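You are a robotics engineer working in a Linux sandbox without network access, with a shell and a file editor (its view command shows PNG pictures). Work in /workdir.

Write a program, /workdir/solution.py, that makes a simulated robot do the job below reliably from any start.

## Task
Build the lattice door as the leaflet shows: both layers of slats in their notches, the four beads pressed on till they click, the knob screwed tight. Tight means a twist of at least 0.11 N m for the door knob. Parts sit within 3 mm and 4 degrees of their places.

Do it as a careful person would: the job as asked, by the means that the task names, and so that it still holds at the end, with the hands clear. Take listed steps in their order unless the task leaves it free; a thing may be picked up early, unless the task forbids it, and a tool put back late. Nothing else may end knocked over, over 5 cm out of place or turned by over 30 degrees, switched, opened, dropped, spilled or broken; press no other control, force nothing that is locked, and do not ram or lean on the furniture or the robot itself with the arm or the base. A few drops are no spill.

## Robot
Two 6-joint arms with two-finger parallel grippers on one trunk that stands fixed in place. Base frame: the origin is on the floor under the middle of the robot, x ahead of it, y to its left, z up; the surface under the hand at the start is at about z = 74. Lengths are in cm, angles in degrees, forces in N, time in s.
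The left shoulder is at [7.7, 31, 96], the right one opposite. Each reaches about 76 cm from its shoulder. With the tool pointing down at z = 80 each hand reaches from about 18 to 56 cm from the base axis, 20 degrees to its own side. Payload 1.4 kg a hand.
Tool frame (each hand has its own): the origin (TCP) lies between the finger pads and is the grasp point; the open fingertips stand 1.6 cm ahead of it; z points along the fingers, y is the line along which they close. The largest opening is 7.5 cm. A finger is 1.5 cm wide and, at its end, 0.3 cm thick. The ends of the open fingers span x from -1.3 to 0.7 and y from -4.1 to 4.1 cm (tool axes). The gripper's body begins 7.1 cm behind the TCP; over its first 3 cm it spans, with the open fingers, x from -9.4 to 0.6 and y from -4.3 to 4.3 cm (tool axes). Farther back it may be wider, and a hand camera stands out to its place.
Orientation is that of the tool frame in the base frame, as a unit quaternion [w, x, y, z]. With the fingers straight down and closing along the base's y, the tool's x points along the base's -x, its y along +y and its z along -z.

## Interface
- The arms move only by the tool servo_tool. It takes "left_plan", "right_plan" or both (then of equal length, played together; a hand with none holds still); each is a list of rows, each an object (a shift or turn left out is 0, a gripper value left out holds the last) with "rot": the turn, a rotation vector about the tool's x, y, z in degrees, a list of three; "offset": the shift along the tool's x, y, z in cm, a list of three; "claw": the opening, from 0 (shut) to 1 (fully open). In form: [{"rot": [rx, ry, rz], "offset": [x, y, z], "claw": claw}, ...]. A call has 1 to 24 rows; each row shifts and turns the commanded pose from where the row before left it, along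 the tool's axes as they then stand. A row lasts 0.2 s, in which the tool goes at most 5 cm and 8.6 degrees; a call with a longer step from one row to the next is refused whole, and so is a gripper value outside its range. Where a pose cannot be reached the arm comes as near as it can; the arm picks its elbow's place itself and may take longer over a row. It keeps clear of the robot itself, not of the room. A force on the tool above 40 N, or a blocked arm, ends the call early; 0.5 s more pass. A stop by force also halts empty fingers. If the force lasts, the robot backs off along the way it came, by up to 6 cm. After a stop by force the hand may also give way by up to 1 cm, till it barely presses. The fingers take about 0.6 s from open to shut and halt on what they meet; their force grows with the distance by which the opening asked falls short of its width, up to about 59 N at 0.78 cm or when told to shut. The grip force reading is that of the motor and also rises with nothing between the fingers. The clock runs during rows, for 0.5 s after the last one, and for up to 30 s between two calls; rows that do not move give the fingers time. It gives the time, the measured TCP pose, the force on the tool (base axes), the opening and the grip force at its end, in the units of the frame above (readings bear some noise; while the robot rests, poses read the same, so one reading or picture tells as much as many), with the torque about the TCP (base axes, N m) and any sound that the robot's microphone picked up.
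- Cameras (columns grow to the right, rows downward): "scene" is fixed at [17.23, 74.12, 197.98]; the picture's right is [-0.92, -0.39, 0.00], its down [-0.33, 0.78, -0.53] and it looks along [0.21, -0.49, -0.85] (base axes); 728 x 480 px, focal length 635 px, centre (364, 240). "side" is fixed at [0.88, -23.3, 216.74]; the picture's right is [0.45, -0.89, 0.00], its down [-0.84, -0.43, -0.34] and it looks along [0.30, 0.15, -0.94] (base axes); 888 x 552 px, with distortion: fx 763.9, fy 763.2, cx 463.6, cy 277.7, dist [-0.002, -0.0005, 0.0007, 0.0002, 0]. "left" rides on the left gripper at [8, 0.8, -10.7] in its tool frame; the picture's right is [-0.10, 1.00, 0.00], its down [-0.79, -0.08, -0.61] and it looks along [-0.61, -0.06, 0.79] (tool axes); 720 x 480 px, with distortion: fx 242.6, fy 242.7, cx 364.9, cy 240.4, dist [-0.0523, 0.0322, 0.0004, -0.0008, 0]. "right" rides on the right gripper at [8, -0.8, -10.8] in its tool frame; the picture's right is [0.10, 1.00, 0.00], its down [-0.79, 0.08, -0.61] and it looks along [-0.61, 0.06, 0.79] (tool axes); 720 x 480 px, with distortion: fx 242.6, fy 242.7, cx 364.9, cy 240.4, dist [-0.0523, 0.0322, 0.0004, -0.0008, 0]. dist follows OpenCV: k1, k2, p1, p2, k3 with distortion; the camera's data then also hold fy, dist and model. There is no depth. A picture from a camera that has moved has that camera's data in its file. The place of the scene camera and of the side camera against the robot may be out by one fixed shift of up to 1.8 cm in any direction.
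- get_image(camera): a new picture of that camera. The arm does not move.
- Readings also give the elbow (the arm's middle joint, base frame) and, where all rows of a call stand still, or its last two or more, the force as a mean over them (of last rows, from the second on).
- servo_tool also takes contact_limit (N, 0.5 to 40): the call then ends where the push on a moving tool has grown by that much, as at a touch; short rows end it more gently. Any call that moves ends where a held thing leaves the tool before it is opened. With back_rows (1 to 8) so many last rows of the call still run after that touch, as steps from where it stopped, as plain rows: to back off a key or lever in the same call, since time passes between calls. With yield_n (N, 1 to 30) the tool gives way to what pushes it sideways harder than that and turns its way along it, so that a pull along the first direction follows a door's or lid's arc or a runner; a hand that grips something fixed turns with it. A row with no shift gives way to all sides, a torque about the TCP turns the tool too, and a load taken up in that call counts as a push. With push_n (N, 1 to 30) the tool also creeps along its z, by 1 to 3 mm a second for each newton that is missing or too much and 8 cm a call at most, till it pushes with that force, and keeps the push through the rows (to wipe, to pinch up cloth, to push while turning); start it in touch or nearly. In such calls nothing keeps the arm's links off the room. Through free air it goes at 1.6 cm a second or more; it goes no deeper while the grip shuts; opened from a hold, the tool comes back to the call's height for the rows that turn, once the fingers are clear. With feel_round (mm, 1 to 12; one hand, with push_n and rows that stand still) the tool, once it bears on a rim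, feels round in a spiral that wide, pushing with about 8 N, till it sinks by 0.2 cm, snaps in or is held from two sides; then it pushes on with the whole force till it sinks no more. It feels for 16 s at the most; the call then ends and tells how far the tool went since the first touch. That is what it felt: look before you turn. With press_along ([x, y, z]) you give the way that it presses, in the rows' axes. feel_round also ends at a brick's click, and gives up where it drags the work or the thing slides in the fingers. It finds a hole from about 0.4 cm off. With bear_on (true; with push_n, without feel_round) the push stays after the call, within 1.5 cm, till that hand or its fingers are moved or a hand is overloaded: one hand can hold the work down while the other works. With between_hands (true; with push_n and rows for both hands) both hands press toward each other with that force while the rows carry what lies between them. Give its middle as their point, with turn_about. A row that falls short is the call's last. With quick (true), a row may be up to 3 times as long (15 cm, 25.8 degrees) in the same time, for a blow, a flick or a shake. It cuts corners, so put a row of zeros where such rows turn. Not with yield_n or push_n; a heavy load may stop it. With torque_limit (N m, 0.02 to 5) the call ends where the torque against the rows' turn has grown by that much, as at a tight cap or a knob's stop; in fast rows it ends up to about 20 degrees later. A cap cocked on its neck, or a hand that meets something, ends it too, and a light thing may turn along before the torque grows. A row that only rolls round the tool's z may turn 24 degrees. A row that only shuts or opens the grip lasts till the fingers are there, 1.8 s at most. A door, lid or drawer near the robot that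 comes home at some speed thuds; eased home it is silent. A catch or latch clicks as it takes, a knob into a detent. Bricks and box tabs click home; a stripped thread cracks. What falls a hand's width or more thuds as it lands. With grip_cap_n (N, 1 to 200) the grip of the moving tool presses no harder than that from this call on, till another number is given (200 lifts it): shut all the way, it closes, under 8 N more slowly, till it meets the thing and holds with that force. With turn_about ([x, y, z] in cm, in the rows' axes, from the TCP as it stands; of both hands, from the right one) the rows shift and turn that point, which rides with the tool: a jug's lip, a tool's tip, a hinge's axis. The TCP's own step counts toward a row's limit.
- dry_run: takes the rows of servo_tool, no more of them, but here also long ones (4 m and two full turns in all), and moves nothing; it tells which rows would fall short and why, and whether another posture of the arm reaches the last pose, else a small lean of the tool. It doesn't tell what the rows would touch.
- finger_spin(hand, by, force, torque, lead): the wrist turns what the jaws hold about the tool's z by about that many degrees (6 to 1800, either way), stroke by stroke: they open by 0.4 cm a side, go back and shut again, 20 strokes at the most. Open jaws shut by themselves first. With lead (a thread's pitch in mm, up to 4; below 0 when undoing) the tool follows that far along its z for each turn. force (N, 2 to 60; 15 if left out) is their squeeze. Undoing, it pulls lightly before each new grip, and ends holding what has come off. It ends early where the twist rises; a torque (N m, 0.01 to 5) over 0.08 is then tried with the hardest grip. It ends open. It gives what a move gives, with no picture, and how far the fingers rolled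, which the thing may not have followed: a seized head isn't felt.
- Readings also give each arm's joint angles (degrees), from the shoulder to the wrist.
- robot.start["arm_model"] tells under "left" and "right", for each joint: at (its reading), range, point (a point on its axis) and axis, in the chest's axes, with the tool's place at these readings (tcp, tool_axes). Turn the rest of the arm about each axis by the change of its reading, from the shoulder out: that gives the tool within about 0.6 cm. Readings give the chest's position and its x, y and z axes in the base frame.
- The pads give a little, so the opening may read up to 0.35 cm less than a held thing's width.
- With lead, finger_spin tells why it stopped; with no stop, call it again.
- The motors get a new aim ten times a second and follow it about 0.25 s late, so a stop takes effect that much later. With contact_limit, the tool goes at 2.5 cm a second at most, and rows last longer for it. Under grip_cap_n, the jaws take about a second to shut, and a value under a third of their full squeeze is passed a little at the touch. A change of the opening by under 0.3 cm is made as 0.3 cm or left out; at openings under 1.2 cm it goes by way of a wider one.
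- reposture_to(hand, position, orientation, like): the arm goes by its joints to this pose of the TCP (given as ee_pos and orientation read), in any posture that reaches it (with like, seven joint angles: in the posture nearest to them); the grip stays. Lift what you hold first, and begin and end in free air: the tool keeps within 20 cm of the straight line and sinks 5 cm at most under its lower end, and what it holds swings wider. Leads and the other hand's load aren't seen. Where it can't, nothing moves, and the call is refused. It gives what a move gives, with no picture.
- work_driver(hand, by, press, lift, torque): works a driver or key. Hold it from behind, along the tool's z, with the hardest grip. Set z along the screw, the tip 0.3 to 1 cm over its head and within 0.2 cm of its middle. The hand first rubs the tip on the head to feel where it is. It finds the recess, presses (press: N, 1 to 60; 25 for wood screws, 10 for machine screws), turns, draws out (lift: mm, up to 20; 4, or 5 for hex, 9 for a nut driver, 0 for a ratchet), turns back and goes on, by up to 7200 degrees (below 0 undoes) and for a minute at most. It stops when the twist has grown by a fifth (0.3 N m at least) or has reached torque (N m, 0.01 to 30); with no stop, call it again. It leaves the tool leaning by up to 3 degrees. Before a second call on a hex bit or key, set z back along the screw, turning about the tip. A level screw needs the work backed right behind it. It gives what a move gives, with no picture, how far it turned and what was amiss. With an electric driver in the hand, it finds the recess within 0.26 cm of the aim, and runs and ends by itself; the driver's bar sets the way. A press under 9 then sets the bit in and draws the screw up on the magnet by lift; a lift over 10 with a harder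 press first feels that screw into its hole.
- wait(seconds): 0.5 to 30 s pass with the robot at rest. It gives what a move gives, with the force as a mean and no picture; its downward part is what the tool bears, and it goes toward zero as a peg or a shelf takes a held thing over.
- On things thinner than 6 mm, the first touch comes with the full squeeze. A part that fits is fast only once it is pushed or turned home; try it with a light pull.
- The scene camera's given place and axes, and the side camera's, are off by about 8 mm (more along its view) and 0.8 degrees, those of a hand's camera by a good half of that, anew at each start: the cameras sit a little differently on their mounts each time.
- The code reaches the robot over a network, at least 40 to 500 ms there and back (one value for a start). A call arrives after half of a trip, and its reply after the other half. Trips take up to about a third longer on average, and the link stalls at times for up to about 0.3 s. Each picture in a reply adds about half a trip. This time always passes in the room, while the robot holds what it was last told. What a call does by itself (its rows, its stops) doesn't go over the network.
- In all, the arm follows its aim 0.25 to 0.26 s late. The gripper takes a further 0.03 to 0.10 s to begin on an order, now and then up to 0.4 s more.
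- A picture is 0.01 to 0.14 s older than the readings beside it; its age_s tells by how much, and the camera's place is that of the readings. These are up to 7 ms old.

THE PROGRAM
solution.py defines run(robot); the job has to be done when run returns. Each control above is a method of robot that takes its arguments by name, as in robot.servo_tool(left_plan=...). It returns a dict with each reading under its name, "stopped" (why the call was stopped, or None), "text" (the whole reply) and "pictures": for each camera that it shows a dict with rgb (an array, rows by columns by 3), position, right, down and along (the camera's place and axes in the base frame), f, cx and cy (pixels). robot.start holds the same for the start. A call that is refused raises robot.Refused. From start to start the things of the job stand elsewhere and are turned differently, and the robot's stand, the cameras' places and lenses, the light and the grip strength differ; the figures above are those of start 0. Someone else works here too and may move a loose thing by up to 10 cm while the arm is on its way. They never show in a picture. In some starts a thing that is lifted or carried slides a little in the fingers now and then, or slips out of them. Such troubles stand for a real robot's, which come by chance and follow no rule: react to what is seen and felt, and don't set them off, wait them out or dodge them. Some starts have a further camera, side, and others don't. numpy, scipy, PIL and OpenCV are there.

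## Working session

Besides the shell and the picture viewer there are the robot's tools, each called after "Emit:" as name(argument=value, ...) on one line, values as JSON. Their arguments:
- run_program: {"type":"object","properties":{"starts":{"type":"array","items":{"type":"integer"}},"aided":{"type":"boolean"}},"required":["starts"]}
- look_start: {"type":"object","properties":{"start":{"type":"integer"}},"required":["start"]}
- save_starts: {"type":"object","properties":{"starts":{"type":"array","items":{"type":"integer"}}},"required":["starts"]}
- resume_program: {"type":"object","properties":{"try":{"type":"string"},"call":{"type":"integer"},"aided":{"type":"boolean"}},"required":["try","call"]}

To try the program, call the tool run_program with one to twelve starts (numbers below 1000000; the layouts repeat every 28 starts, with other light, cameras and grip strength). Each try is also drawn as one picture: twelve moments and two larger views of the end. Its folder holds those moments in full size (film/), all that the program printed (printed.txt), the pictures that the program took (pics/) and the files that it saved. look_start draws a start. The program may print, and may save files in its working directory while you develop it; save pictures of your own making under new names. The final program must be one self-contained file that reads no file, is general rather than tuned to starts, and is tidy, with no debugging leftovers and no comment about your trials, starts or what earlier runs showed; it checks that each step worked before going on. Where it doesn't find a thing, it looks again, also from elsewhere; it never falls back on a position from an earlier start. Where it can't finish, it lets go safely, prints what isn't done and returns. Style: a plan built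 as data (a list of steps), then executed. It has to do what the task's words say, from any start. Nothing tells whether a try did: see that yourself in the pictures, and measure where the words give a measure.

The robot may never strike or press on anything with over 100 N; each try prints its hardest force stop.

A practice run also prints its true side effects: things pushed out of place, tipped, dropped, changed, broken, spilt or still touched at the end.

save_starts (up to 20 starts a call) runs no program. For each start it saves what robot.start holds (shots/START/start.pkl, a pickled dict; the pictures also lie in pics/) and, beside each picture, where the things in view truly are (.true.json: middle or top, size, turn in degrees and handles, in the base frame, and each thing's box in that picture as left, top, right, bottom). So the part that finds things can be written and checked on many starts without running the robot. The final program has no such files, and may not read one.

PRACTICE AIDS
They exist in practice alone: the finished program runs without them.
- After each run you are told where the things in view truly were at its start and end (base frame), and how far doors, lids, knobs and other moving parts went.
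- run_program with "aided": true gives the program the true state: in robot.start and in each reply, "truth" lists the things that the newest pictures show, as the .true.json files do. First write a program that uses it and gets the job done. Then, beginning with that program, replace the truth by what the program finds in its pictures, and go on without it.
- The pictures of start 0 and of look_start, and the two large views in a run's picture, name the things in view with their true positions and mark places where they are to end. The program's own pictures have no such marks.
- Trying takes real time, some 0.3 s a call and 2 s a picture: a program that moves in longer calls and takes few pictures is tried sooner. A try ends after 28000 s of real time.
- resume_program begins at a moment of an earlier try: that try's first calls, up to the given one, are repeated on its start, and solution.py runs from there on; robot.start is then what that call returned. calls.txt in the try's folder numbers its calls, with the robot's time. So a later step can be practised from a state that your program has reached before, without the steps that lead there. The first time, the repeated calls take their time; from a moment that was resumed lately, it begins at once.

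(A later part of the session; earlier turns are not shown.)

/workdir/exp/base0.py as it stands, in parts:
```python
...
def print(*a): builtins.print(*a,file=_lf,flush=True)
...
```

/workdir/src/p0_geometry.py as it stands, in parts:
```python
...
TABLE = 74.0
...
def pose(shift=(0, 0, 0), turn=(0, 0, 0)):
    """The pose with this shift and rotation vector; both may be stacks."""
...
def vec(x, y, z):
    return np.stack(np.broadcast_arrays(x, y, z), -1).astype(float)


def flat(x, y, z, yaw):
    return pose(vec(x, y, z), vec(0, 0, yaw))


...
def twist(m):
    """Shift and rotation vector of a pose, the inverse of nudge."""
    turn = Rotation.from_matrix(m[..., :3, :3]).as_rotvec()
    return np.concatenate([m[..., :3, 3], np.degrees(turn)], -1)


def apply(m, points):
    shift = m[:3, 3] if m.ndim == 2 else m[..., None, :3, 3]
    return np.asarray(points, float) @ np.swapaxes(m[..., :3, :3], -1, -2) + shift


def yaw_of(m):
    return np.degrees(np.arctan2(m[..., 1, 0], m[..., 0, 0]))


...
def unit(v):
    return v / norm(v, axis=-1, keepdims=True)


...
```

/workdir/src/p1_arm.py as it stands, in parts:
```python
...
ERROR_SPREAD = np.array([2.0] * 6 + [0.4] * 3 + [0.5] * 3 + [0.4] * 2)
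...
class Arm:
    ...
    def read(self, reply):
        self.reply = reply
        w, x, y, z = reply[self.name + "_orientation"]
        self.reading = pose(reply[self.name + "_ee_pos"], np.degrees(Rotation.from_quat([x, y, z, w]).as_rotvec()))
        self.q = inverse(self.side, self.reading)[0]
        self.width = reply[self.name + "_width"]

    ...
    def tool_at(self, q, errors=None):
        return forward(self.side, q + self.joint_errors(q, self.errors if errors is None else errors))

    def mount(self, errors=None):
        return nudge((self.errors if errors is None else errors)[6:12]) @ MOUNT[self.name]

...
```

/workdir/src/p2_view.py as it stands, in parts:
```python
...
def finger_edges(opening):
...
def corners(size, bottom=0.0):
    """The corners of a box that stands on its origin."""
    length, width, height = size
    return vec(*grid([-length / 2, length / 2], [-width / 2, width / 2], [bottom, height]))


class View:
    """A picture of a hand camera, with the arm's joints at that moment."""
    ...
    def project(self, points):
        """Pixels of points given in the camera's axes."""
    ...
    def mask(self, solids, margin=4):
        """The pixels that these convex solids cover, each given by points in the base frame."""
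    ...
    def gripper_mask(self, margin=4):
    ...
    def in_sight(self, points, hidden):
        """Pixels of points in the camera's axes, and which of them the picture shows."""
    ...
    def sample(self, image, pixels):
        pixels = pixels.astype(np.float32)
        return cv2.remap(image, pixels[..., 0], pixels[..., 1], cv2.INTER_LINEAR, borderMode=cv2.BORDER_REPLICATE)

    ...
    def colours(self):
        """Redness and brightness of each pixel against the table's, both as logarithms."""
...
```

Emit:
run_program(starts=[0,5,6,12,15,22,25,26,27,7,10,3], aided=true)

```text
start 0: the program ran to its end; ended at 61 s after 52 calls; force stops 0; side effects: none; picture: runs/010_start0/film.png
truly, at the start (base frame, cm): door frame middle [55.7, -5.9, 75.8], turned -94.0 degrees; long slat middle [52.1, 13.9, 74.4], turned 4.0 degrees; medium slat middle [46.2, 19.6, 74.4], turned -3.0 degrees; medium slat middle [54.2, 26.1, 74.4], turned 1.0 degrees; short slat middle [38.6, 36.2, 74.4], turned 56.0 degrees; short slat middle [77.7, 22.3, 74.4], turned -75.0 degrees; long slat middle [55.8, -25.9, 74.4], turned -2.0 degrees; medium slat middle [56.7, -33.0, 74.4], turned 6.0 degrees; medium slat middle [33.5, -17.5, 74.4], turned 82.0 degrees; short slat middle [42.7, -38.3, 74.4], turned -175.0 degrees; short slat middle [62.6, -38.4, 74.4], turned 5.0 degrees; long bead middle [60.1, 48.3, 74.5], turned -10.0 degrees; short bead middle [53.7, 31.4, 74.5], turned 87.0 degrees; long bead middle [53.0, -43.0, 74.5], turned 0.0 degrees; short bead middle [44.6, -52.4, 74.5], turned -54.0 degrees; door knob middle [36.7, 0.7, 75.2], turned -68.0 degrees
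truly, at the end (base frame, cm): door frame middle [55.7, -5.9, 75.8], turned -94.0 degrees; long slat middle [52.1, 13.9, 74.4], turned 4.0 degrees; medium slat middle [46.2, 19.6, 74.4], turned -3.0 degrees; medium slat middle [54.2, 26.1, 74.4], turned 1.0 degrees; short slat middle [38.6, 36.2, 74.4], turned 56.0 degrees; short slat middle [77.7, 22.3, 74.4], turned -75.0 degrees; long slat middle [55.8, -25.9, 74.4], turned -2.0 degrees; medium slat middle [56.7, -33.0, 74.4], turned 6.0 degrees; medium slat middle [33.5, -17.5, 74.4], turned 82.0 degrees; short slat middle [42.7, -38.3, 74.4], turned -175.0 degrees; short slat middle [62.6, -38.4, 74.4], turned 5.0 degrees; long bead middle [60.1, 48.3, 74.5], turned -10.0 degrees; short bead middle [53.7, 31.4, 74.5], turned 87.0 degrees; long bead middle [53.0, -43.0, 74.5], turned 0.0 degrees; short bead middle [44.6, -52.4, 74.5], turned -54.0 degrees; door knob middle [36.7, 0.7, 75.2], turned -68.0 degrees

start 5: the program ran to its end; ended at 63 s after 52 calls; force stops 0; side effects: none; picture: runs/010_start5/film.png
truly, at the start (base frame, cm): door frame middle [50.8, -16.0, 75.8], turned -84.0 degrees; long slat middle [47.3, 4.7, 74.4], turned -5.0 degrees; medium slat middle [56.6, 9.8, 74.4], turned -2.0 degrees; medium slat middle [47.2, 13.8, 74.4], turned 1.0 degrees; short slat middle [34.7, 23.5, 74.4], turned -149.0 degrees; short slat middle [57.0, 18.6, 74.4], turned 1.0 degrees; long slat middle [47.6, -35.3, 74.4], turned 0.0 degrees; medium slat middle [46.0, -39.0, 74.4], turned 0.0 degrees; medium slat middle [51.4, -42.6, 74.4], turned 2.0 degrees; short slat middle [39.3, -47.9, 74.4], turned 9.0 degrees; short slat middle [53.9, -47.1, 74.4], turned -5.0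 degrees; long bead middle [53.6, 41.5, 74.5], turned -2.0 degrees; short bead middle [63.1, 29.2, 74.5], turned 131.0 degrees; long bead middle [49.8, -53.5, 74.5], turned 3.0 degrees; short bead middle [60.2, -61.5, 74.5], turned -111.0 degrees; door knob middle [32.0, 35.6, 75.2], turned 7.0 degrees
truly, at the end (base frame, cm): door frame middle [50.8, -16.0, 75.8], turned -84.0 degrees; long slat middle [47.3, 4.7, 74.4], turned -5.0 degrees; medium slat middle [56.6, 9.8, 74.4], turned -2.0 degrees; medium slat middle [47.2, 13.8, 74.4], turned 1.0 degrees; short slat middle [34.7, 23.5, 74.4], turned -149.0 degrees; short slat middle [57.0, 18.6, 74.4], turned 1.0 degrees; long slat middle [47.6, -35.3, 74.4], turned 0.0 degrees; medium slat middle [46.0, -39.0, 74.4], turned 0.0 degrees; medium slat middle [51.4, -42.6, 74.4], turned 2.0 degrees; short slat middle [39.3, -47.9, 74.4], turned 9.0 degrees; short slat middle [53.9, -47.1, 74.4], turned -5.0 degrees; long bead middle [53.6, 41.5, 74.5], turned -2.0 degrees; short bead middle [63.1, 29.2, 74.5], turned 131.0 degrees; long bead middle [49.8, -53.5, 74.5], turned 3.0 degrees; short bead middle [60.2, -61.5, 74.5], turned -111.0 degrees; door knob middle [32.0, 35.6, 75.2], turned 7.0 degrees

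start 6: the program ran to its end; ended at 64 s after 52 calls; force stops 0; side effects: none; picture: runs/010_start6/film.png
truly, at the start (base frame, cm): door frame middle [54.1, -10.5, 75.8], turned -90.0 degrees; long slat middle [37.1, 40.9, 74.4], turned 87.0 degrees; medium slat middle [73.4, 20.4, 74.4], turned 97.0 degrees; medium slat middle [44.1, 18.3, 74.4], turned -1.0 degrees; short slat middle [47.8, 42.8, 74.4], turned 27.0 degrees; short slat middle [63.4, 23.6, 74.4], turned -7.0 degrees; long slat middle [57.1, -29.3, 74.4], turned 0.0 degrees; medium slat middle [50.5, -33.7, 74.4], turned -4.0 degrees; medium slat middle [54.9, -40.4, 74.4], turned -2.0 degrees; short slat middle [34.1, -25.3, 74.4], turned 79.0 degrees; short slat middle [53.7, -49.6, 74.4], turned 63.0 degrees; long bead middle [53.0, 28.0, 74.5], turned 0.0 degrees; short bead middle [63.4, 34.6, 74.5], turned -86.0 degrees; long bead middle [40.1, -55.1, 74.5], turned 61.0 degrees; short bead middle [67.6, -55.1, 74.5], turned -117.0 degrees; door knob middle [46.2, 9.8, 75.2], turned 100.0 degrees
truly, at the end (base frame, cm): door frame middle [54.1, -10.5, 75.8], turned -90.0 degrees; long slat middle [37.1, 40.9, 74.4], turned 87.0 degrees; medium slat middle [73.4, 20.4, 74.4], turned 97.0 degrees; medium slat middle [44.1, 18.3, 74.4], turned -1.0 degrees; short slat middle [47.8, 42.8, 74.4], turned 27.0 degrees; short slat middle [63.4, 23.6, 74.4], turned -7.0 degrees; long slat middle [57.1, -29.3, 74.4], turned 0.0 degrees; medium slat middle [50.5, -33.7, 74.4], turned -4.0 degrees; medium slat middle [54.9, -40.4, 74.4], turned -2.0 degrees; short slat middle [34.1, -25.3, 74.4], turned 79.0 degrees; short slat middle [53.7, -49.6, 74.4], turned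 63.0 degrees; long bead middle [53.0, 28.0, 74.5], turned 0.0 degrees; short bead middle [63.4, 34.6, 74.5], turned -86.0 degrees; long bead middle [40.1, -55.1, 74.5], turned 61.0 degrees; short bead middle [67.6, -55.1, 74.5], turned -117.0 degrees; door knob middle [46.2, 9.8, 75.2], turned 100.0 degrees

start 12: the program ran to its end; ended at 70 s after 52 calls; force stops 0; side effects: none; picture: runs/010_start12/film.png
truly, at the start (base frame, cm): door frame middle [46.7, -12.9, 75.8], turned 179.0 degrees; long slat middle [48.0, 4.5, 74.4], turned 0.0 degrees; medium slat middle [47.1, 10.0, 74.4], turned -1.0 degrees; medium slat middle [49.0, 13.5, 74.4], turned 0.0 degrees; short slat middle [39.4, 19.8, 74.4], turned 5.0 degrees; short slat middle [45.1, 40.8, 74.4], turned 127.0 degrees; long slat middle [50.3, -35.0, 74.4], turned -1.0 degrees; medium slat middle [50.0, -39.6, 74.4], turned 2.0 degrees; medium slat middle [49.0, -43.5, 74.4], turned 0.0 degrees; short slat middle [32.3, -49.0, 74.4], turned 101.0 degrees; short slat middle [62.4, -47.4, 74.4], turned -1.0 degrees; long bead middle [60.0, 19.3, 74.5], turned -8.0 degrees; short bead middle [45.5, 27.6, 74.5], turned -110.0 degrees; long bead middle [52.4, -52.5, 74.5], turned 3.0 degrees; short bead middle [47.4, -71.4, 74.5], turned 170.0 degrees; door knob middle [29.1, 8.1, 75.2], turned -114.0 degrees
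truly, at the end (base frame, cm): door frame middle [46.7, -12.9, 75.8], turned 179.0 degrees; long slat middle [48.0, 4.5, 74.4], turned 0.0 degrees; medium slat middle [47.1, 10.0, 74.4], turned -1.0 degrees; medium slat middle [49.0, 13.5, 74.4], turned 0.0 degrees; short slat middle [39.4, 19.8, 74.4], turned 5.0 degrees; short slat middle [45.1, 40.8, 74.4], turned 127.0 degrees; long slat middle [50.3, -35.0, 74.4], turned -1.0 degrees; medium slat middle [50.0, -39.6, 74.4], turned 2.0 degrees; medium slat middle [49.0, -43.5, 74.4], turned 0.0 degrees; short slat middle [32.3, -49.0, 74.4], turned 101.0 degrees; short slat middle [62.4, -47.4, 74.4], turned -1.0 degrees; long bead middle [60.0, 19.3, 74.5], turned -8.0 degrees; short bead middle [45.5, 27.6, 74.5], turned -110.0 degrees; long bead middle [52.4, -52.5, 74.5], turned 3.0 degrees; short bead middle [47.4, -71.4, 74.5], turned 170.0 degrees; door knob middle [29.1, 8.1, 75.2], turned -114.0 degrees

start 15: the program ran to its end; ended at 62 s after 52 calls; force stops 0; side effects: none; picture: runs/010_start15/film.png
truly, at the start (base frame, cm): door frame middle [34.3, 0.2, 75.8], turned -89.0 degrees; long slat middle [38.8, 17.6, 74.4], turned 1.0 degrees; medium slat middle [41.4, 24.3, 74.4], turned -1.0 degrees; medium slat middle [39.0, 28.5, 74.4], turned 0.0 degrees; short slat middle [22.9, 31.7, 74.4], turned 97.0 degrees; short slat middle [59.2, 32.2, 74.4], turned 173.0 degrees; long slat middle [30.2, -19.1, 74.4], turned -178.0 degrees; medium slat middle [36.4, -23.7, 74.4], turned 4.0 degrees; medium slat middle [34.1, -28.6, 74.4], turned -2.0 degrees; short slat middle [56.7, -50.8, 74.4], turned -27.0 degrees; short slat middle [52.4, -30.1, 74.4], turned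 12.0 degrees; long bead middle [41.1, 39.2, 74.5], turned 177.0 degrees; short bead middle [33.3, 54.2, 74.5], turned 140.0 degrees; long bead middle [36.2, -38.3, 74.5], turned 0.0 degrees; short bead middle [43.4, -43.0, 74.5], turned -88.0 degrees; door knob middle [21.8, 43.4, 75.2], turned 179.0 degrees
truly, at the end (base frame, cm): door frame middle [34.3, 0.2, 75.8], turned -89.0 degrees; long slat middle [38.8, 17.6, 74.4], turned 1.0 degrees; medium slat middle [41.4, 24.3, 74.4], turned -1.0 degrees; medium slat middle [39.0, 28.5, 74.4], turned 0.0 degrees; short slat middle [22.9, 31.7, 74.4], turned 97.0 degrees; short slat middle [59.2, 32.2, 74.4], turned 173.0 degrees; long slat middle [30.2, -19.1, 74.4], turned -178.0 degrees; medium slat middle [36.4, -23.7, 74.4], turned 4.0 degrees; medium slat middle [34.1, -28.6, 74.4], turned -2.0 degrees; short slat middle [56.7, -50.8, 74.4], turned -27.0 degrees; short slat middle [52.4, -30.1, 74.4], turned 12.0 degrees; long bead middle [41.1, 39.2, 74.5], turned 177.0 degrees; short bead middle [33.3, 54.2, 74.5], turned 140.0 degrees; long bead middle [36.2, -38.3, 74.5], turned 0.0 degrees; short bead middle [43.4, -43.0, 74.5], turned -88.0 degrees; door knob middle [21.8, 43.4, 75.2], turned 179.0 degrees

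start 22: the program ran to its end; ended at 63 s after 52 calls; force stops 0; side effects: none; picture: runs/010_start22/film.png
truly, at the start (base frame, cm): door frame middle [41.9, 0.7, 75.8], turned -6.0 degrees; long slat middle [51.7, 24.2, 74.4], turned 1.0 degrees; medium slat middle [68.7, 32.3, 74.4], turned 178.0 degrees; medium slat middle [45.6, 28.7, 74.4], turned -1.0 degrees; short slat middle [41.2, 33.0, 74.4], turned -3.0 degrees; short slat middle [63.6, 8.3, 74.4], turned 70.0 degrees; long slat middle [43.6, -22.5, 74.4], turned -1.0 degrees; medium slat middle [30.3, -35.7, 74.4], turned -95.0 degrees; medium slat middle [44.7, -28.1, 74.4], turned 178.0 degrees; short slat middle [40.9, -37.5, 74.4], turned -17.0 degrees; short slat middle [64.5, -28.0, 74.4], turned 3.0 degrees; long bead middle [49.0, 37.7, 74.5], turned 3.0 degrees; short bead middle [68.5, 46.3, 74.5], turned -117.0 degrees; long bead middle [58.5, -52.3, 74.5], turned 25.0 degrees; short bead middle [61.5, -38.1, 74.5], turned -95.0 degrees; door knob middle [41.5, 53.9, 75.2], turned 113.0 degrees
truly, at the end (base frame, cm): door frame middle [41.9, 0.7, 75.8], turned -6.0 degrees; long slat middle [51.7, 24.2, 74.4], turned 1.0 degrees; medium slat middle [68.7, 32.3, 74.4], turned 178.0 degrees; medium slat middle [45.6, 28.7, 74.4], turned -1.0 degrees; short slat middle [41.2, 33.0, 74.4], turned -3.0 degrees; short slat middle [63.6, 8.3, 74.4], turned 70.0 degrees; long slat middle [43.6, -22.5, 74.4], turned -1.0 degrees; medium slat middle [30.3, -35.7, 74.4], turned -95.0 degrees; medium slat middle [44.7, -28.1, 74.4], turned 178.0 degrees; short slat middle [40.9, -37.5, 74.4], turned -17.0 degrees; short slat middle [64.5, -28.0, 74.4], turned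 3.0 degrees; long bead middle [49.0, 37.7, 74.5], turned 3.0 degrees; short bead middle [68.5, 46.3, 74.5], turned -117.0 degrees; long bead middle [58.5, -52.3, 74.5], turned 25.0 degrees; short bead middle [61.5, -38.1, 74.5], turned -95.0 degrees; door knob middle [41.5, 53.9, 75.2], turned 113.0 degrees

start 25: the program ran to its end; ended at 76 s after 52 calls; force stops 0; side effects: none; picture: runs/010_start25/film.png
truly, at the start (base frame, cm): door frame middle [56.5, 6.1, 75.8], turned -94.0 degrees; long slat middle [55.3, 24.8, 74.4], turned -2.0 degrees; medium slat middle [52.1, 29.1, 74.4], turned -2.0 degrees; medium slat middle [52.2, 34.1, 74.4], turned -1.0 degrees; short slat middle [48.9, 39.7, 74.4], turned 5.0 degrees; short slat middle [67.6, 41.9, 74.4], turned -90.0 degrees; long slat middle [50.8, -13.5, 74.4], turned 5.0 degrees; medium slat middle [52.2, -18.6, 74.4], turned 0.0 degrees; medium slat middle [50.0, -23.0, 74.4], turned 2.0 degrees; short slat middle [37.3, 5.7, 74.4], turned -101.0 degrees; short slat middle [69.0, -17.4, 74.4], turned -84.0 degrees; long bead middle [49.8, 45.8, 74.5], turned -171.0 degrees; short bead middle [56.3, 61.3, 74.5], turned 75.0 degrees; long bead middle [46.7, -39.8, 74.5], turned 95.0 degrees; short bead middle [61.2, -39.6, 74.5], turned -134.0 degrees; door knob middle [34.0, 33.3, 75.2], turned 136.0 degrees
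truly, at the end (base frame, cm): door frame middle [56.5, 6.1, 75.8], turned -94.0 degrees; long slat middle [55.3, 24.8, 74.4], turned -2.0 degrees; medium slat middle [52.1, 29.1, 74.4], turned -2.0 degrees; medium slat middle [52.2, 34.1, 74.4], turned -1.0 degrees; short slat middle [48.9, 39.7, 74.4], turned 5.0 degrees; short slat middle [67.6, 41.9, 74.4], turned -90.0 degrees; long slat middle [50.8, -13.5, 74.4], turned 5.0 degrees; medium slat middle [52.2, -18.6, 74.4], turned 0.0 degrees; medium slat middle [50.0, -23.0, 74.4], turned 2.0 degrees; short slat middle [37.3, 5.7, 74.4], turned -101.0 degrees; short slat middle [69.0, -17.4, 74.4], turned -84.0 degrees; long bead middle [49.8, 45.8, 74.5], turned -171.0 degrees; short bead middle [56.3, 61.3, 74.5], turned 75.0 degrees; long bead middle [46.7, -39.8, 74.5], turned 95.0 degrees; short bead middle [61.2, -39.6, 74.5], turned -134.0 degrees; door knob middle [34.0, 33.3, 75.2], turned 136.0 degrees

start 26: the program ran to its end; ended at 71 s after 52 calls; force stops 0; side effects: none; picture: runs/010_start26/film.png
truly, at the start (base frame, cm): door frame middle [56.5, -5.2, 75.8], turned -15.0 degrees; long slat middle [53.0, 14.5, 74.4], turned 0.0 degrees; medium slat middle [51.4, 18.5, 74.4], turned -2.0 degrees; medium slat middle [52.9, 24.0, 74.4], turned 3.0 degrees; short slat middle [49.2, 41.3, 74.4], turned -8.0 degrees; short slat middle [70.0, 25.0, 74.4], turned -129.0 degrees; long slat middle [53.0, -24.5, 74.4], turned 0.0 degrees; medium slat middle [50.7, -28.5, 74.4], turned 177.0 degrees; medium slat middle [72.4, -34.4, 74.4], turned 158.0 degrees; short slat middle [41.4, -55.0, 74.4], turned 113.0 degrees; short slat middle [70.5, -52.2, 74.4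], turned 105.0 degrees; long bead middle [56.6, 34.5, 74.5], turned 4.0 degrees; short bead middle [64.7, 47.9, 74.5], turned 101.0 degrees; long bead middle [48.9, -41.3, 74.5], turned 4.0 degrees; short bead middle [55.4, -57.2, 74.5], turned 180.0 degrees; door knob middle [35.9, 49.4, 75.2], turned -171.0 degrees
truly, at the end (base frame, cm): door frame middle [56.5, -5.2, 75.8], turned -15.0 degrees; long slat middle [53.0, 14.5, 74.4], turned 0.0 degrees; medium slat middle [51.4, 18.5, 74.4], turned -2.0 degrees; medium slat middle [52.9, 24.0, 74.4], turned 3.0 degrees; short slat middle [49.2, 41.3, 74.4], turned -8.0 degrees; short slat middle [70.0, 25.0, 74.4], turned -129.0 degrees; long slat middle [53.0, -24.5, 74.4], turned 0.0 degrees; medium slat middle [50.7, -28.5, 74.4], turned 177.0 degrees; medium slat middle [72.4, -34.4, 74.4], turned 158.0 degrees; short slat middle [41.4, -55.0, 74.4], turned 113.0 degrees; short slat middle [70.5, -52.2, 74.4], turned 105.0 degrees; long bead middle [56.6, 34.5, 74.5], turned 4.0 degrees; short bead middle [64.7, 47.9, 74.5], turned 101.0 degrees; long bead middle [48.9, -41.3, 74.5], turned 4.0 degrees; short bead middle [55.4, -57.2, 74.5], turned 180.0 degrees; door knob middle [35.9, 49.4, 75.2], turned -171.0 degrees

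start 27: the program ran to its end; ended at 65 s after 52 calls; force stops 0; side effects: none; picture: runs/010_start27/film.png
truly, at the start (base frame, cm): door frame middle [36.2, -3.2, 75.8], turned -180.0 degrees; long slat middle [47.7, 14.6, 74.4], turned -1.0 degrees; medium slat middle [41.0, 19.0, 74.4], turned 0.0 degrees; medium slat middle [24.3, 34.7, 74.4], turned -95.0 degrees; short slat middle [47.5, 49.3, 74.4], turned 62.0 degrees; short slat middle [42.1, 26.3, 74.4], turned 161.0 degrees; long slat middle [40.6, -24.6, 74.4], turned 1.0 degrees; medium slat middle [43.8, -28.9, 74.4], turned 2.0 degrees; medium slat middle [45.1, -33.5, 74.4], turned -3.0 degrees; short slat middle [35.5, -42.6, 74.4], turned -139.0 degrees; short slat middle [48.2, -57.5, 74.4], turned -149.0 degrees; long bead middle [50.3, 34.1, 74.5], turned -179.0 degrees; short bead middle [48.0, 38.2, 74.5], turned -90.0 degrees; long bead middle [62.7, -27.0, 74.5], turned 93.0 degrees; short bead middle [54.1, -44.5, 74.5], turned -71.0 degrees; door knob middle [29.8, 26.1, 75.2], turned -42.0 degrees
truly, at the end (base frame, cm): door frame middle [36.2, -3.2, 75.8], turned -180.0 degrees; long slat middle [47.7, 14.6, 74.4], turned -1.0 degrees; medium slat middle [41.0, 19.0, 74.4], turned 0.0 degrees; medium slat middle [24.3, 34.7, 74.4], turned -95.0 degrees; short slat middle [47.5, 49.3, 74.4], turned 62.0 degrees; short slat middle [42.1, 26.3, 74.4], turned 161.0 degrees; long slat middle [40.6, -24.6, 74.4], turned 1.0 degrees; medium slat middle [43.8, -28.9, 74.4], turned 2.0 degrees; medium slat middle [45.1, -33.5, 74.4], turned -3.0 degrees; short slat middle [35.5, -42.6, 74.4], turned -139.0 degrees; short slat middle [48.2, -57.5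, 74.4], turned -149.0 degrees; long bead middle [50.3, 34.1, 74.5], turned -179.0 degrees; short bead middle [48.0, 38.2, 74.5], turned -90.0 degrees; long bead middle [62.7, -27.0, 74.5], turned 93.0 degrees; short bead middle [54.1, -44.5, 74.5], turned -71.0 degrees; door knob middle [29.8, 26.1, 75.2], turned -42.0 degrees

start 7: the program ran to its end; ended at 67 s after 52 calls; force stops 0; side effects: none; picture: runs/010_start7/film.png
truly, at the start (base frame, cm): door frame middle [52.3, -6.2, 75.8], turned -91.0 degrees; long slat middle [44.4, 12.7, 74.4], turned 0.0 degrees; medium slat middle [42.3, 39.0, 74.4], turned -8.0 degrees; medium slat middle [48.9, 22.8, 74.4], turned -10.0 degrees; short slat middle [32.4, 26.4, 74.4], turned 105.0 degrees; short slat middle [46.9, 32.2, 74.4], turned -166.0 degrees; long slat middle [47.1, -24.5, 74.4], turned -1.0 degrees; medium slat middle [46.0, -29.0, 74.4], turned 0.0 degrees; medium slat middle [48.8, -33.1, 74.4], turned 4.0 degrees; short slat middle [38.7, -37.6, 74.4], turned -3.0 degrees; short slat middle [29.6, -27.2, 74.4], turned 92.0 degrees; long bead middle [73.7, 24.8, 74.5], turned 170.0 degrees; short bead middle [48.5, 48.2, 74.5], turned -119.0 degrees; long bead middle [53.0, -44.5, 74.5], turned 179.0 degrees; short bead middle [55.3, -55.2, 74.5], turned -56.0 degrees; door knob middle [33.1, 49.9, 75.2], turned -42.0 degrees
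truly, at the end (base frame, cm): door frame middle [52.3, -6.2, 75.8], turned -91.0 degrees; long slat middle [44.4, 12.7, 74.4], turned 0.0 degrees; medium slat middle [42.3, 39.0, 74.4], turned -8.0 degrees; medium slat middle [48.9, 22.8, 74.4], turned -10.0 degrees; short slat middle [32.4, 26.4, 74.4], turned 105.0 degrees; short slat middle [46.9, 32.2, 74.4], turned -166.0 degrees; long slat middle [47.1, -24.5, 74.4], turned -1.0 degrees; medium slat middle [46.0, -29.0, 74.4], turned 0.0 degrees; medium slat middle [48.8, -33.1, 74.4], turned 4.0 degrees; short slat middle [38.7, -37.6, 74.4], turned -3.0 degrees; short slat middle [29.6, -27.2, 74.4], turned 92.0 degrees; long bead middle [73.7, 24.8, 74.5], turned 170.0 degrees; short bead middle [48.5, 48.2, 74.5], turned -119.0 degrees; long bead middle [53.0, -44.5, 74.5], turned 179.0 degrees; short bead middle [55.3, -55.2, 74.5], turned -56.0 degrees; door knob middle [33.1, 49.9, 75.2], turned -42.0 degrees

start 10: the program ran to its end; ended at 71 s after 52 calls; force stops 0; side effects: none; picture: runs/010_start10/film.png
truly, at the start (base frame, cm): door frame middle [42.0, -3.1, 75.8], turned 90.0 degrees; long slat middle [39.9, 15.5, 74.4], turned -2.0 degrees; medium slat middle [43.6, 21.8, 74.4], turned -6.0 degrees; medium slat middle [53.6, 49.0, 74.4], turned -172.0 degrees; short slat middle [26.6, 30.0, 74.4], turned 112.0 degrees; short slat middle [53.2, 27.5, 74.4], turned 6.0 degrees; long slat middle [46.8, -22.4, 74.4], turned -4.0 degrees; medium slat middle [37.9, -27.5, 74.4], turned -1.0 degrees; medium slat middle [44.0, -33.5, 74.4], turned 0.0 degrees; short slat middle [42.9, -38.7, 74.4], turned 171.0 degrees; short slat middle [72.1, -28.4, 74.4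], turned -84.0 degrees; long bead middle [46.6, 32.2, 74.5], turned 2.0 degrees; short bead middle [48.6, 38.6, 74.5], turned -86.0 degrees; long bead middle [42.6, -43.7, 74.5], turned -2.0 degrees; short bead middle [44.3, -55.2, 74.5], turned 70.0 degrees; door knob middle [36.5, 47.8, 75.2], turned 114.0 degrees
truly, at the end (base frame, cm): door frame middle [42.0, -3.1, 75.8], turned 90.0 degrees; long slat middle [39.9, 15.5, 74.4], turned -2.0 degrees; medium slat middle [43.6, 21.8, 74.4], turned -6.0 degrees; medium slat middle [53.6, 49.0, 74.4], turned -172.0 degrees; short slat middle [26.6, 30.0, 74.4], turned 112.0 degrees; short slat middle [53.2, 27.5, 74.4], turned 6.0 degrees; long slat middle [46.8, -22.4, 74.4], turned -4.0 degrees; medium slat middle [37.9, -27.5, 74.4], turned -1.0 degrees; medium slat middle [44.0, -33.5, 74.4], turned 0.0 degrees; short slat middle [42.9, -38.7, 74.4], turned 171.0 degrees; short slat middle [72.1, -28.4, 74.4], turned -84.0 degrees; long bead middle [46.6, 32.2, 74.5], turned 2.0 degrees; short bead middle [48.6, 38.6, 74.5], turned -86.0 degrees; long bead middle [42.6, -43.7, 74.5], turned -2.0 degrees; short bead middle [44.3, -55.2, 74.5], turned 70.0 degrees; door knob middle [36.5, 47.8, 75.2], turned 114.0 degrees

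start 3: the program ran to its end; ended at 67 s after 52 calls; force stops 0; side effects: none; picture: runs/010_start3/film.png
truly, at the start (base frame, cm): door frame middle [45.2, 2.6, 75.8], turned 3.0 degrees; long slat middle [42.2, 23.0, 74.4], turned -6.0 degrees; medium slat middle [37.7, 29.6, 74.4], turned 2.0 degrees; medium slat middle [44.6, 34.6, 74.4], turned -3.0 degrees; short slat middle [39.3, 55.2, 74.4], turned 73.0 degrees; short slat middle [59.6, 39.6, 74.4], turned -72.0 degrees; long slat middle [48.4, -21.7, 74.4], turned 10.0 degrees; medium slat middle [32.9, -30.3, 74.4], turned -170.0 degrees; medium slat middle [24.8, 4.5, 74.4], turned 102.0 degrees; short slat middle [25.8, -15.2, 74.4], turned -84.0 degrees; short slat middle [59.8, -30.1, 74.4], turned -24.0 degrees; long bead middle [36.1, 45.3, 74.5], turned -1.0 degrees; short bead middle [55.5, 51.3, 74.5], turned 101.0 degrees; long bead middle [43.3, -48.5, 74.5], turned -5.0 degrees; short bead middle [47.6, -38.1, 74.5], turned -78.0 degrees; door knob middle [27.8, 39.0, 75.2], turned 53.0 degrees
truly, at the end (base frame, cm): door frame middle [45.2, 2.6, 75.8], turned 3.0 degrees; long slat middle [42.2, 23.0, 74.4], turned -6.0 degrees; medium slat middle [37.7, 29.6, 74.4], turned 2.0 degrees; medium slat middle [44.6, 34.6, 74.4], turned -3.0 degrees; short slat middle [39.3, 55.2, 74.4], turned 73.0 degrees; short slat middle [59.6, 39.6, 74.4], turned -72.0 degrees; long slat middle [48.4, -21.7, 74.4], turned 10.0 degrees; medium slat middle [32.9, -30.3, 74.4], turned -170.0 degrees; medium slat middle [24.8, 4.5, 74.4], turned 102.0 degrees; short slat middle [25.8, -15.2, 74.4], turned -84.0 degrees; short slat middle [59.8, -30.1, 74.4], turned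 -24.0 degrees; long bead middle [36.1, 45.3, 74.5], turned -1.0 degrees; short bead middle [55.5, 51.3, 74.5], turned 101.0 degrees; long bead middle [43.3, -48.5, 74.5], turned -5.0 degrees; short bead middle [47.6, -38.1, 74.5], turned -78.0 degrees; door knob middle [27.8, 39.0, 75.2], turned 53.0 degrees
```

```bash
cd /workdir; ls runs; ls runs/010_start0 runs/010_start0/pics | head -40; cut -c1-260 runs/010_start0/log.txt | head -60
```

```text
002_start1
004_start10
005_start15
005_start27
006_start15
007_start8
008_start15
009_start15
010_start0
010_start10
010_start12
010_start15
010_start22
010_start25
010_start26
010_start27
010_start3
010_start5
010_start6
010_start7
runs/010_start0:
calls.txt
film
film.png
log.txt
pics
printed.txt
solution.py
views.pkl

runs/010_start0/pics:
000_left.json
000_left.png
000_right.json
000_right.png
000_scene.json
000_scene.png
000_side.json
000_side.png
005_left.json
005_left.png
007_left.json
007_left.png
009_left.json
009_left.png
012_left.json
012_left.png
014_left.json
014_left.png
016_left.json
016_left.png
019_left.json
019_left.png
021_left.json
021_left.png
024_left.json
024_left.png
026_left.json
026_left.png
028_left.json
left t 1 at [27.97 45.08 95.01] lag [-0.03  0.08  0.01] [-0.11 -0.02  0.08] w 7.50 
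right t 4 at [ 28.06 -44.98  94.95] lag [ 0.06  0.02 -0.05] [ 0.13  0.09 -0.08] w 7.50 
left t 5 at [27.88 45.03 94.94] lag [-0.12  0.03 -0.06] [-0.02  0.11  0.08] w 7.50 
view 1 left
left t 7 at [ 41.97  50.09 102.09] lag [-0.03  0.09  0.09] [-0.37  0.1   0.  ] w 7.50 
view 2 left
left t 9 at [ 41.82  23.84 101.91] lag [-0.18 -0.17 -0.09] [-0.02 -0.02  0.1 ] w 7.50 
view 3 left
left t 11 at [28.18 22.08 95.08] lag [0.18 0.08 0.08] [-0.23  0.03 -0.18] w 7.50 
view 4 left
left t 13 at [28.06  4.02 95.07] lag [0.06 0.02 0.07] [ 0.11 -0.02 -0.04] w 7.50 
view 5 left
left t 15 at [ 37.94   3.77 100.8 ] lag [-0.06 -0.22 -0.2 ] [-0.03  0.51  0.11] w 7.50 
view 6 left
left t 17 at [48.17 -0.44 86.06] lag [0.02 0.   0.06] [-0.17 -0.29 -0.16] w 7.50 
view 7 left
left t 19 at [43.29  3.09 85.63] lag [ 0.    0.03 -0.37] [-0.38  0.15  0.26] w 7.50 
view 8 left
left t 23 at [43.23  3.16 85.76] lag [-0.06  0.1  -0.24] [ 0.18  0.32 -0.17] w 7.50 
view 9 left
left t 26 at [43.34  3.1  87.89] lag [ 0.05  0.04 -0.11] [0.11 0.08 0.01] w 7.50 
view 10 left
left t 28 at [43.4   3.06 88.15] lag [ 0.11 -0.01  0.15] [-0.32 -0.5  -0.09] w 7.50 
view 11 left
left t 29 at [43.32  2.94 84.04] lag [ 0.03 -0.12  0.04] [-0.21 -0.29  0.05] w 7.50 
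view 12 left
left t 33 at [27.85 44.88 94.92] lag [-0.15 -0.12 -0.08] [-0.32 -0.17  0.19] w 7.50 
right t 34 at [ 28.1  -44.99  94.98] lag [ 0.1   0.01 -0.02] [ 0.13  0.09 -0.08] w 7.50 
view 13 right
right t 36 at [ 41.78 -50.04 101.99] lag [-0.22 -0.04 -0.01] [ 0.08  0.02 -0.15] w 7.50 
view 14 right
right t 38 at [ 42.03 -24.   102.02] lag [ 0.03 -0.    0.02] [ 0.1   0.1  -0.24] w 7.50 
view 15 right
right t 40 at [ 28.22 -22.33  95.31] lag [ 0.22 -0.33  0.31] [ 0.37 -0.18 -0.17] w 7.50 
view 16 right
right t 42 at [27.97 -4.14 95.06] lag [-0.03 -0.14  0.06] [-0.17 -0.27  0.04] w 7.50 
view 17 right
right t 44 at [ 37.67  -4.09 100.79] lag [-0.33 -0.09 -0.21] [-0.1   0.61 -0.08] w 7.50 
view 18 right
right t 46 at [51.88 -7.64 85.98] lag [-0.22  0.01 -0.02] [ 0.42  0.02 -0.05] w 7.50 
view 19 right
right t 48 at [ 46.64 -10.37  85.65] lag [-0.06 -0.11 -0.35] [-0.4   0.1   0.33] w 7.50 
view 20 right
right t 52 at [ 46.45 -10.15  85.65] lag [-0.25  0.11 -0.35] [ 0.4   0.12 -0.52] w 7.50 
view 21 right
right t 55 at [47.35 -9.81 88.16] lag [-0.04  0.11  0.16] [ 0.23  0.06 -0.11] w 7.50 
view 22 right
right t 57 at [47.47 -9.95 88.13] lag [ 0.08 -0.02  0.13] [-0.25 -0.06 -0.22] w 7.50 
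view 23 right
right t 58 at [ 46.74 -10.28  84.12] lag [ 0.04 -0.02  0.12] [0.11 0.03 0.1 ] w 7.50 
view 24 right
right t 61 at [ 28.17 -45.02  94.88] lag [ 0.17 -0.02 -0.12] [ 0.15  0.21 -0.19] w 7.50 
```

```bash
cd /workdir/src; cat > p3_door.py <<'E'
# ---------------------------------------------------------------- the door and its parts
# The door's axes: the origin on the table under the window's middle, x toward the hinges.

Kind = namedtuple("Kind", "name size")
LONG_SLAT, MEDIUM_SLAT, SHORT_SLAT = SLATS = [
    Kind(name + " slat", (length, 1.8, 0.9)) for name, length in (("long", 28.6), ("medium", 20.6), ("short", 12.6))]
LONG_BEAD, SHORT_BEAD = BEADS = [Kind("long bead", (22.4, 2.4, 1.0)), Kind("short bead", (17.5, 2.4, 1.0))]
KNOB = Kind("knob", (3.3, 2.45, 2.45))

FRAME_SIZE, WINDOW, FRAME_TOP, PIN_TOP = 28.0, 18.0, 2.6, 3.5
NOTCH_PLAY, SLAT_PITCH, BEAD_OFFSET, PIN_OFFSET = 0.07, 4.0, 10.0, 7.1
STUD = np.array([-12.8, 0, PIN_TOP])
FRAME_BOX = corners((FRAME_SIZE, FRAME_SIZE, FRAME_TOP))

# A place: the kind of part, its pose in the door (x along it, y away from the door's
# middle, the origin on its underside), and how far from its middle the fingers may hold it.
Place = namedtuple("Place", "name kind pose leeway")


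def slat_layer(name, yaw, floor):
    return [Place(f"{name} {SLATS[abs(row)].name}", SLATS[abs(row)],
                  flat(0, 0, floor, yaw + 180 * (row < 0)) @ pose((0, SLAT_PITCH * abs(row), 0)),
                  SLATS[abs(row)].size[0] / 2 - 5.5) for row in (0, 1, -1, 2, -2)]


def bead_pair(kind, yaw):
    return [Place(kind.name, kind, flat(0, 0, FRAME_TOP, yaw + turn) @ pose((0, BEAD_OFFSET, 0)), 5.0) for turn in (0, 180)]


LOWER_SLATS, UPPER_SLATS = slat_layer("lower", 45, 0.8), slat_layer("upper", 135, 1.7)
LONG_BEADS, SHORT_BEADS = bead_pair(LONG_BEAD, 0), bead_pair(SHORT_BEAD, 90)


def rim(length, width, step=0.3):
    """Points round a rectangle, with the rim's direction and its outward normal at each."""
    points, directions = [], []
    ends = vec(np.array([1, 1, -1, -1, 1]) * length / 2, np.array([-1, 1, 1, -1, -1]) * width / 2, 0)
    for a, b in zip(ends, ends[1:]):
        count = int(np.clip(norm(b - a) / step, 10, 60))
        points.append(a + (b - a) * ((np.arange(count) + 0.7) / (count + 0.4))[:, None])
        directions.append(np.tile(unit(b - a), (count, 1)))
    directions = np.vstack(directions)
    return np.vstack(points), directions, np.cross(directions, (0, 0, 1))


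def bar_edges(size):
    """The outline of a slat or bead as seen from a point."""
    length, width, height = size
    points, directions, normals = rim(length, width, 0.2)
    lift = np.array([0, 0, height])

    def edges(eye):
        facing = ((eye - points) * normals).sum(1) > 0
        return points + lift * ~facing[:, None], directions
    return edges


class Door:
    """The frame with the parts that are in it so far."""

    def __init__(self):
        self.pose = None
        self.filled = []
        self.rebuild()

    def rebuild(self):
        def notch(place, top):
            return place.pose, place.kind.size[0] + 2 * NOTCH_PLAY, place.kind.size[1] + 2 * NOTCH_PLAY, top

        frame = ([(np.eye(4), FRAME_SIZE, FRAME_SIZE, FRAME_TOP)]
                 + [notch(place, place.pose[2, 3]) for place in UPPER_SLATS + LOWER_SLATS]
                 + [(np.eye(4), WINDOW, WINDOW, 0)])
        self.blocks = frame + [notch(place, place.pose[2, 3] + place.kind.size[2]) for place in self.filled]
        points, directions, plain = [], [], []
        for index, (block, length, width, top) in enumerate(frame):
            line, along, out = rim(length, width, 0.25)
            line, along, out = apply(block, line) * [1, 1, 0], along @ block[:3, :3].T, out @ block[:3, :3].T
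            levels = np.array([[self.height(line + side * out + step * along) for step in (-0.13, 0, 0.13)] for side in (-0.01, 0.01)])
            high, low = levels[:, 1].max(0), levels[:, 1].min(0)
            true_edge = (np.ptp(levels, axis=1) == 0).all(0) & (high > low + 0.1) & (high <= FRAME_TOP + 0.01)
            for chosen, z, is_plain in ((true_edge, high, index == 0), (true_edge & (low == 0), low, True)):
                points.append((line + vec(0, 0, z))[chosen])
                directions.append(along[chosen])
                plain.append(np.full(chosen.sum(), is_plain))
        self.points, self.directions, self.plain = np.vstack(points), np.vstack(directions), np.concatenate(plain)

    def height(self, points):
        heights = np.zeros(points.shape[:-1])
        for block, length, width, top in self.blocks:
            local = abs((points[..., :2] - block[:2, 3]) @ block[:2, :2])
            heights[(local[..., 0] < length / 2) & (local[..., 1] < width / 2)] = top
        return heights

    def open_to(self, eye, points):
        """Which of these points the door does not hide from the eye."""
        rays = eye - points
        share = np.linspace(0.02, 1, 16)[:, None] * (PIN_TOP + 0.2 - points[:, 2]) / rays[:, 2]
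        way = points + share[..., None] * rays
        return (self.height(way) <= way[..., 2]).all(0)

    def edges(self, eye):
        seen = self.open_to(eye, self.points)
        return self.points[seen], self.directions[seen]

    def outline(self, eye):
        points, directions = self.points[self.plain], self.directions[self.plain]
        seen = self.open_to(eye, points)
        return points[seen], directions[seen]

    def fit(self, view, guess, doubt=1, covered=()):
        """The door's pose in a picture; doubt says by about how many mm the guess may be out."""
        hidden = view.gripper_mask() | view.mask(covered)
        for radii, needed in (((24, 16, 10), 6), ((10, 6), 2)):
            if doubt > needed:
                guess = view.fit(self.outline, guess, [doubt / 10] * 3 + [doubt / 4] * 3, radii, hidden).pose
        return view.fit(self.edges, guess, [0.3] * 3 + [0.5] * 3, (5, 3, 2), hidden)

    def search(self, view):
        """The best fit of the door anywhere in a picture, whichever way round it lies."""
        cell = 0.5
        xs, ys = np.arange(10, 90, cell), np.arange(-50, 50, cell)
        plane = vec(xs[:, None], ys[None], TABLE + FRAME_TOP / 2)
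        pixels, seen = view.in_sight(apply(inv(view.camera), plane), view.gripper_mask(10))
        wood = view.sample(np.clip(view.colours()[..., 0] / 0.2 - 1, -1, 1).astype(np.float32), pixels) * seen
        offsets = np.arange(-44, 45) * cell
        best = []
        for yaw in range(0, 90, 6):
            distance = abs(apply(flat(0, 0, 0, -yaw), vec(offsets[:, None], offsets[None], 0))).max(-1)
            pattern = np.select([distance < WINDOW / 2 - 0.5, distance < FRAME_SIZE / 2 + 0.5, distance < FRAME_SIZE / 2 + 2.5], [-1.5, 1, -1])
            match = cv2.filter2D(wood, -1, pattern, borderType=cv2.BORDER_CONSTANT)
            row, column = np.unravel_index(match.argmax(), match.shape)
            best.append((match.max(), xs[row], ys[column], yaw))
        _, x, y, yaw = max(best)
        return self.fit(view, flat(x, y, TABLE, yaw), 15)

    def stud_sign(self, view, guess):
        """How much less red than the wood round it the spot is where the steel stud should be."""
        angles = np.radians(np.arange(0, 360, 30))
        spots = np.vstack([STUD - vec(0, 0, np.linspace(0.1, 0.7, 4)), vec(STUD[0] + np.cos(angles), np.sin(angles) * 1.6, FRAME_TOP)])
        pixels, seen = view.in_sight(apply(inv(view.camera) @ guess, spots), view.gripper_mask())
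        redness = view.sample(view.colours()[..., 0].astype(np.float32), pixels[None])[0]
        return (np.median(redness[4:]) - redness[:4].mean()) * seen.all()


def is_door(fit):
    return fit.score > 0.5 and len(fit.points) > 150


def locate_fingers(view, arm):
    """Where the middle between the open fingers lies in the camera's axes, or None."""
    fit = view.fit(lambda eye: finger_edges(view.opening), view.tool, [0.5] * 6, (16, 10, 6, 3, 2), np.zeros(view.rgb.shape[:2], bool))
    return (inv(view.camera) @ fit.pose)[:3, 3] if fit.score > 0.75 else None


def calibrate(arms, sightings, fingers, door_pose):
    """Fits the arms' errors to the door as their cameras saw it. Returns its pose and the misfits in cm.

    sightings holds (arm, joints, the door in the camera's axes), fingers (arm, the TCP in these axes).
    """
    count = len(ERROR_SPREAD)

    def misfits(x):
        door = inv(flat(x[-3], x[-2], TABLE, x[-1]))
        views, rest = [], []
        for index, arm in enumerate(arms):
            errors = x[index * count:(index + 1) * count]
            own = [(q, seen) for other, q, seen in sightings if other is arm]
            if own:
                q, seen = map(np.array, zip(*own))
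                views.append(twist(door @ arm.tool_at(q, errors) @ arm.mount(errors) @ seen))
            tips = [tip for other, tip in fingers if other is arm]
            if tips:
                rest.append(apply(arm.mount(errors), np.median(tips, axis=0)) / 0.04)
            rest.append(errors / ERROR_SPREAD)
        return np.vstack(views), np.concatenate(rest)

    def residuals(x):
        views, rest = misfits(x)
        return np.concatenate([(views / ([0.12] * 3 + [0.25] * 3)).ravel(), rest])

    start = np.concatenate([arm.errors for arm in arms] + [door_pose[:2, 3], [yaw_of(door_pose)]])
    x = least_squares(residuals, start, loss="soft_l1", f_scale=2, max_nfev=30).x
    for index, arm in enumerate(arms):
        arm.errors = x[index * count:(index + 1) * count]
    return flat(x[-3], x[-2], TABLE, x[-1]), norm(misfits(x)[0][:, :3], axis=1)


E
cd ..; cat > tools/off.py <<'E'
import glob,pickle,json,sys,time
for f in sorted(glob.glob('/workdir/src/p*.py')): exec(compile(open(f).read(),f,'exec'))
np.set_printoptions(precision=2,suppress=True,linewidth=220)
def trace(*a):print(*[('%.2f'%x if isinstance(x,float) else x) for x in a])
def keep(v):pass
class FakeArm(Arm):
    def __init__(s,name):
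        s.name=name;s.side=1 if name=='left' else -1;s.errors=np.zeros(14);s.held=None
class U(pickle.Unpickler):
    def find_class(s,m,n):
        if m in('<run_path>','__main__'):return globals()[n]
        return super().find_class(m,n)
def load(run,only=None,own=False):
    arms={h:FakeArm(h) for h in('left','right')}
    files=sorted([f for f in glob.glob(run+'/pics/*.png') if not f.split('/')[-1].startswith('000')],key=lambda f:int(f.split('/')[-1].split('_')[0]))
    out=[];f=open(run+'/views.pkl','rb')
    for p in files:
        try:d=U(f).load()
        except EOFError:break
        if only and d['number'] not in only: continue
        v=View.__new__(View);v.__dict__.update(d);v.rgb=cv2.imread(p)[...,::-1].copy();v.file=p
        if own: v.arm=FakeArm(d['name']);v.arm.errors=d['errors']
        else: v.arm=arms[d['name']]
        out.append(v)
    return list(arms.values()),out
def things(n): return json.load(open(f'/workdir/shots/{n%28}/pics/000_scene.true.json'))['things']
def true_door(n):
    t=things(n)[0];return flat(*t['centre'][:2],74,t['yaw'])@pose((-.35,0,0))
def show(v,sc=2): return cv2.resize(v.rgb[...,::-1],None,fx=sc,fy=sc,interpolation=cv2.INTER_CUBIC)
def dots(im,v,P,col=(255,255,0),sc=2):
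    Pc=apply(inv(v.camera),np.reshape(P,(-1,3)))
    for u in v.project(Pc[(Pc[:,2]>.4*norm(Pc,axis=1))]): cv2.circle(im,tuple(((u+.5)*sc*16-8).astype(int)),12,col,-1,cv2.LINE_AA,4)
    return im
def drawfit(im,v,f,sc=2):
    P=apply(f.pose,f.points);dots(im,v,P[f.matched],(255,255,0),sc);return dots(im,v,P[~f.matched],(255,0,255),sc)
E
cat > tools/t1.py <<'E'
exec(open('tools/off.py').read())
for n in(0,5,6,12,15,22,25,26,27,7,10,3):
    arms,V=load(f'runs/010_start{n}');D=Door();F=true_door(n);s='';t=time.time()
    for i in(3,4,5,6,15,16,17,18):
        f=D.search(V[i]);e=twist(inv(F)@f.pose)
        s+=' | %.2f %4d d%.1f'%(f.score,len(f.points),norm(f.pose[:3,3]-F[:3,3]))
    tips=[[locate_fingers(v,v.arm) for v in V[k:k+6]] for k in(0,12)]
    print(n,s,'%.1fs'%(time.time()-t),[(sum(x is not None for x in T),np.std([x for x in T if x is not None],0).max().round(2)) for T in tips])
E
python3 tools/t1.py
```

```text
0  | 0.30  897 d40.7 | 0.17  612 d46.8 | 0.50  902 d2.7 | 0.86  792 d1.8 | 0.24  866 d26.7 | 0.29  408 d10.2 | 0.80  990 d1.4 | 0.86  741 d1.3 1.1s [(6, np.float64(0.02)), (6, np.float64(0.01))]
5  | 0.22  606 d27.0 | 0.16  822 d28.3 | 0.57  971 d2.5 | 0.72  852 d1.3 | 0.56  269 d11.3 | 0.85  639 d1.5 | 0.43  760 d1.2 | 0.76  814 d0.7 1.0s [(4, np.float64(0.01)), (6, np.float64(0.02))]
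6  | 0.27  620 d32.9 | 0.14  811 d26.8 | 0.37  932 d1.9 | 0.76  831 d1.3 | 0.13  891 d34.4 | 0.31  611 d1.8 | 0.39  954 d0.9 | 0.85  791 d0.8 1.0s [(5, np.float64(0.02)), (6, np.float64(0.01))]
12  | 0.19  790 d56.8 | 0.23  488 d2.4 | 0.38  953 d4.3 | 0.85  748 d1.2 | 0.82  561 d2.6 | 0.37  771 d3.3 | 0.31  646 d7.2 | 0.75  798 d1.1 1.0s [(4, np.float64(0.01)), (6, np.float64(0.01))]
15  | 0.39  753 d1.7 | 0.26  858 d3.0 | 0.83  545 d0.5 | 0.42  756 d1.2 | 0.82  741 d1.3 | 0.84  762 d1.0 | 0.57  598 d1.3 | 0.84  769 d1.2 1.0s [(6, np.float64(0.01)), (6, np.float64(0.02))]
22  | 0.33  734 d1.4 | 0.79  813 d0.6 | 0.75  732 d0.3 | 0.76  812 d0.3 | 0.32  706 d1.5 | 0.74  718 d1.0 | 0.72  703 d1.2 | 0.75  731 d1.0 1.0s [(6, np.float64(0.03)), (6, np.float64(0.02))]
25  | 0.19  856 d23.3 | 0.20  775 d25.5 | 0.81  979 d2.1 | 0.84  796 d1.4 | 0.17  832 d50.7 | 0.10  861 d24.0 | 0.34  992 d2.4 | 0.81  858 d1.3 1.0s [(5, np.float64(0.01)), (6, np.float64(0.01))]
26  | 0.33  824 d37.1 | 0.19  828 d23.8 | 0.78  963 d1.2 | 0.79  855 d0.8 | 0.15  776 d30.8 | 0.20  791 d23.6 | 0.43  917 d1.6 | 0.79  750 d0.8 1.0s [(6, np.float64(0.01)), (6, np.float64(0.01))]
27  | 0.43  701 d2.8 | 0.34  729 d1.7 | 0.94  620 d0.7 | 0.41  756 d0.5 | 0.79  788 d1.4 | 0.76  920 d1.6 | 0.81  571 d2.0 | 0.29  752 d2.0 1.0s [(4, np.float64(0.01)), (6, np.float64(0.01))]
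7  | 0.18  961 d24.5 | 0.48  326 d2.6 | 0.49 1002 d0.6 | 0.88  772 d0.4 | 0.10  906 d25.7 | 0.38  508 d3.0 | 0.31  968 d1.2 | 0.78  785 d1.0 1.0s [(5, np.float64(0.01)), (6, np.float64(0.01))]
10  | 0.35  591 d8.6 | 0.45  618 d2.1 | 0.40  885 d2.3 | 0.89  752 d1.6 | 0.31  672 d1.8 | 0.73  770 d2.7 | 0.30  783 d1.9 | 0.24  721 d2.7 1.1s [(6, np.float64(0.02)), (6, np.float64(0.01))]
3  | 0.34  661 d3.3 | 0.45  785 d2.1 | 0.88  825 d1.2 | 0.90  749 d0.6 | 0.25  607 d1.9 | 0.53  597 d1.1 | 0.86  858 d0.7 | 0.87  759 d0.7 1.1s [(6, np.float64(0.02)), (6, np.float64(0.03))]
```

```bash
cd /workdir; cat > tools/t2.py <<'E'
exec(open('tools/off.py').read())
ims=[]
for n,i in((0,5),(6,17),(10,18),(27,18),(15,3),(22,3)):
    arms,V=load(f'runs/010_start{n}');D=Door()
    f=D.search(V[i]);ims.append(drawfit(show(V[i],1),V[i],f,1))
cv2.imwrite('v/a.png',np.vstack([np.hstack(ims[i:i+2]) for i in(0,2,4)]))
E
python3 tools/t2.py
```

```text
(no output)
```

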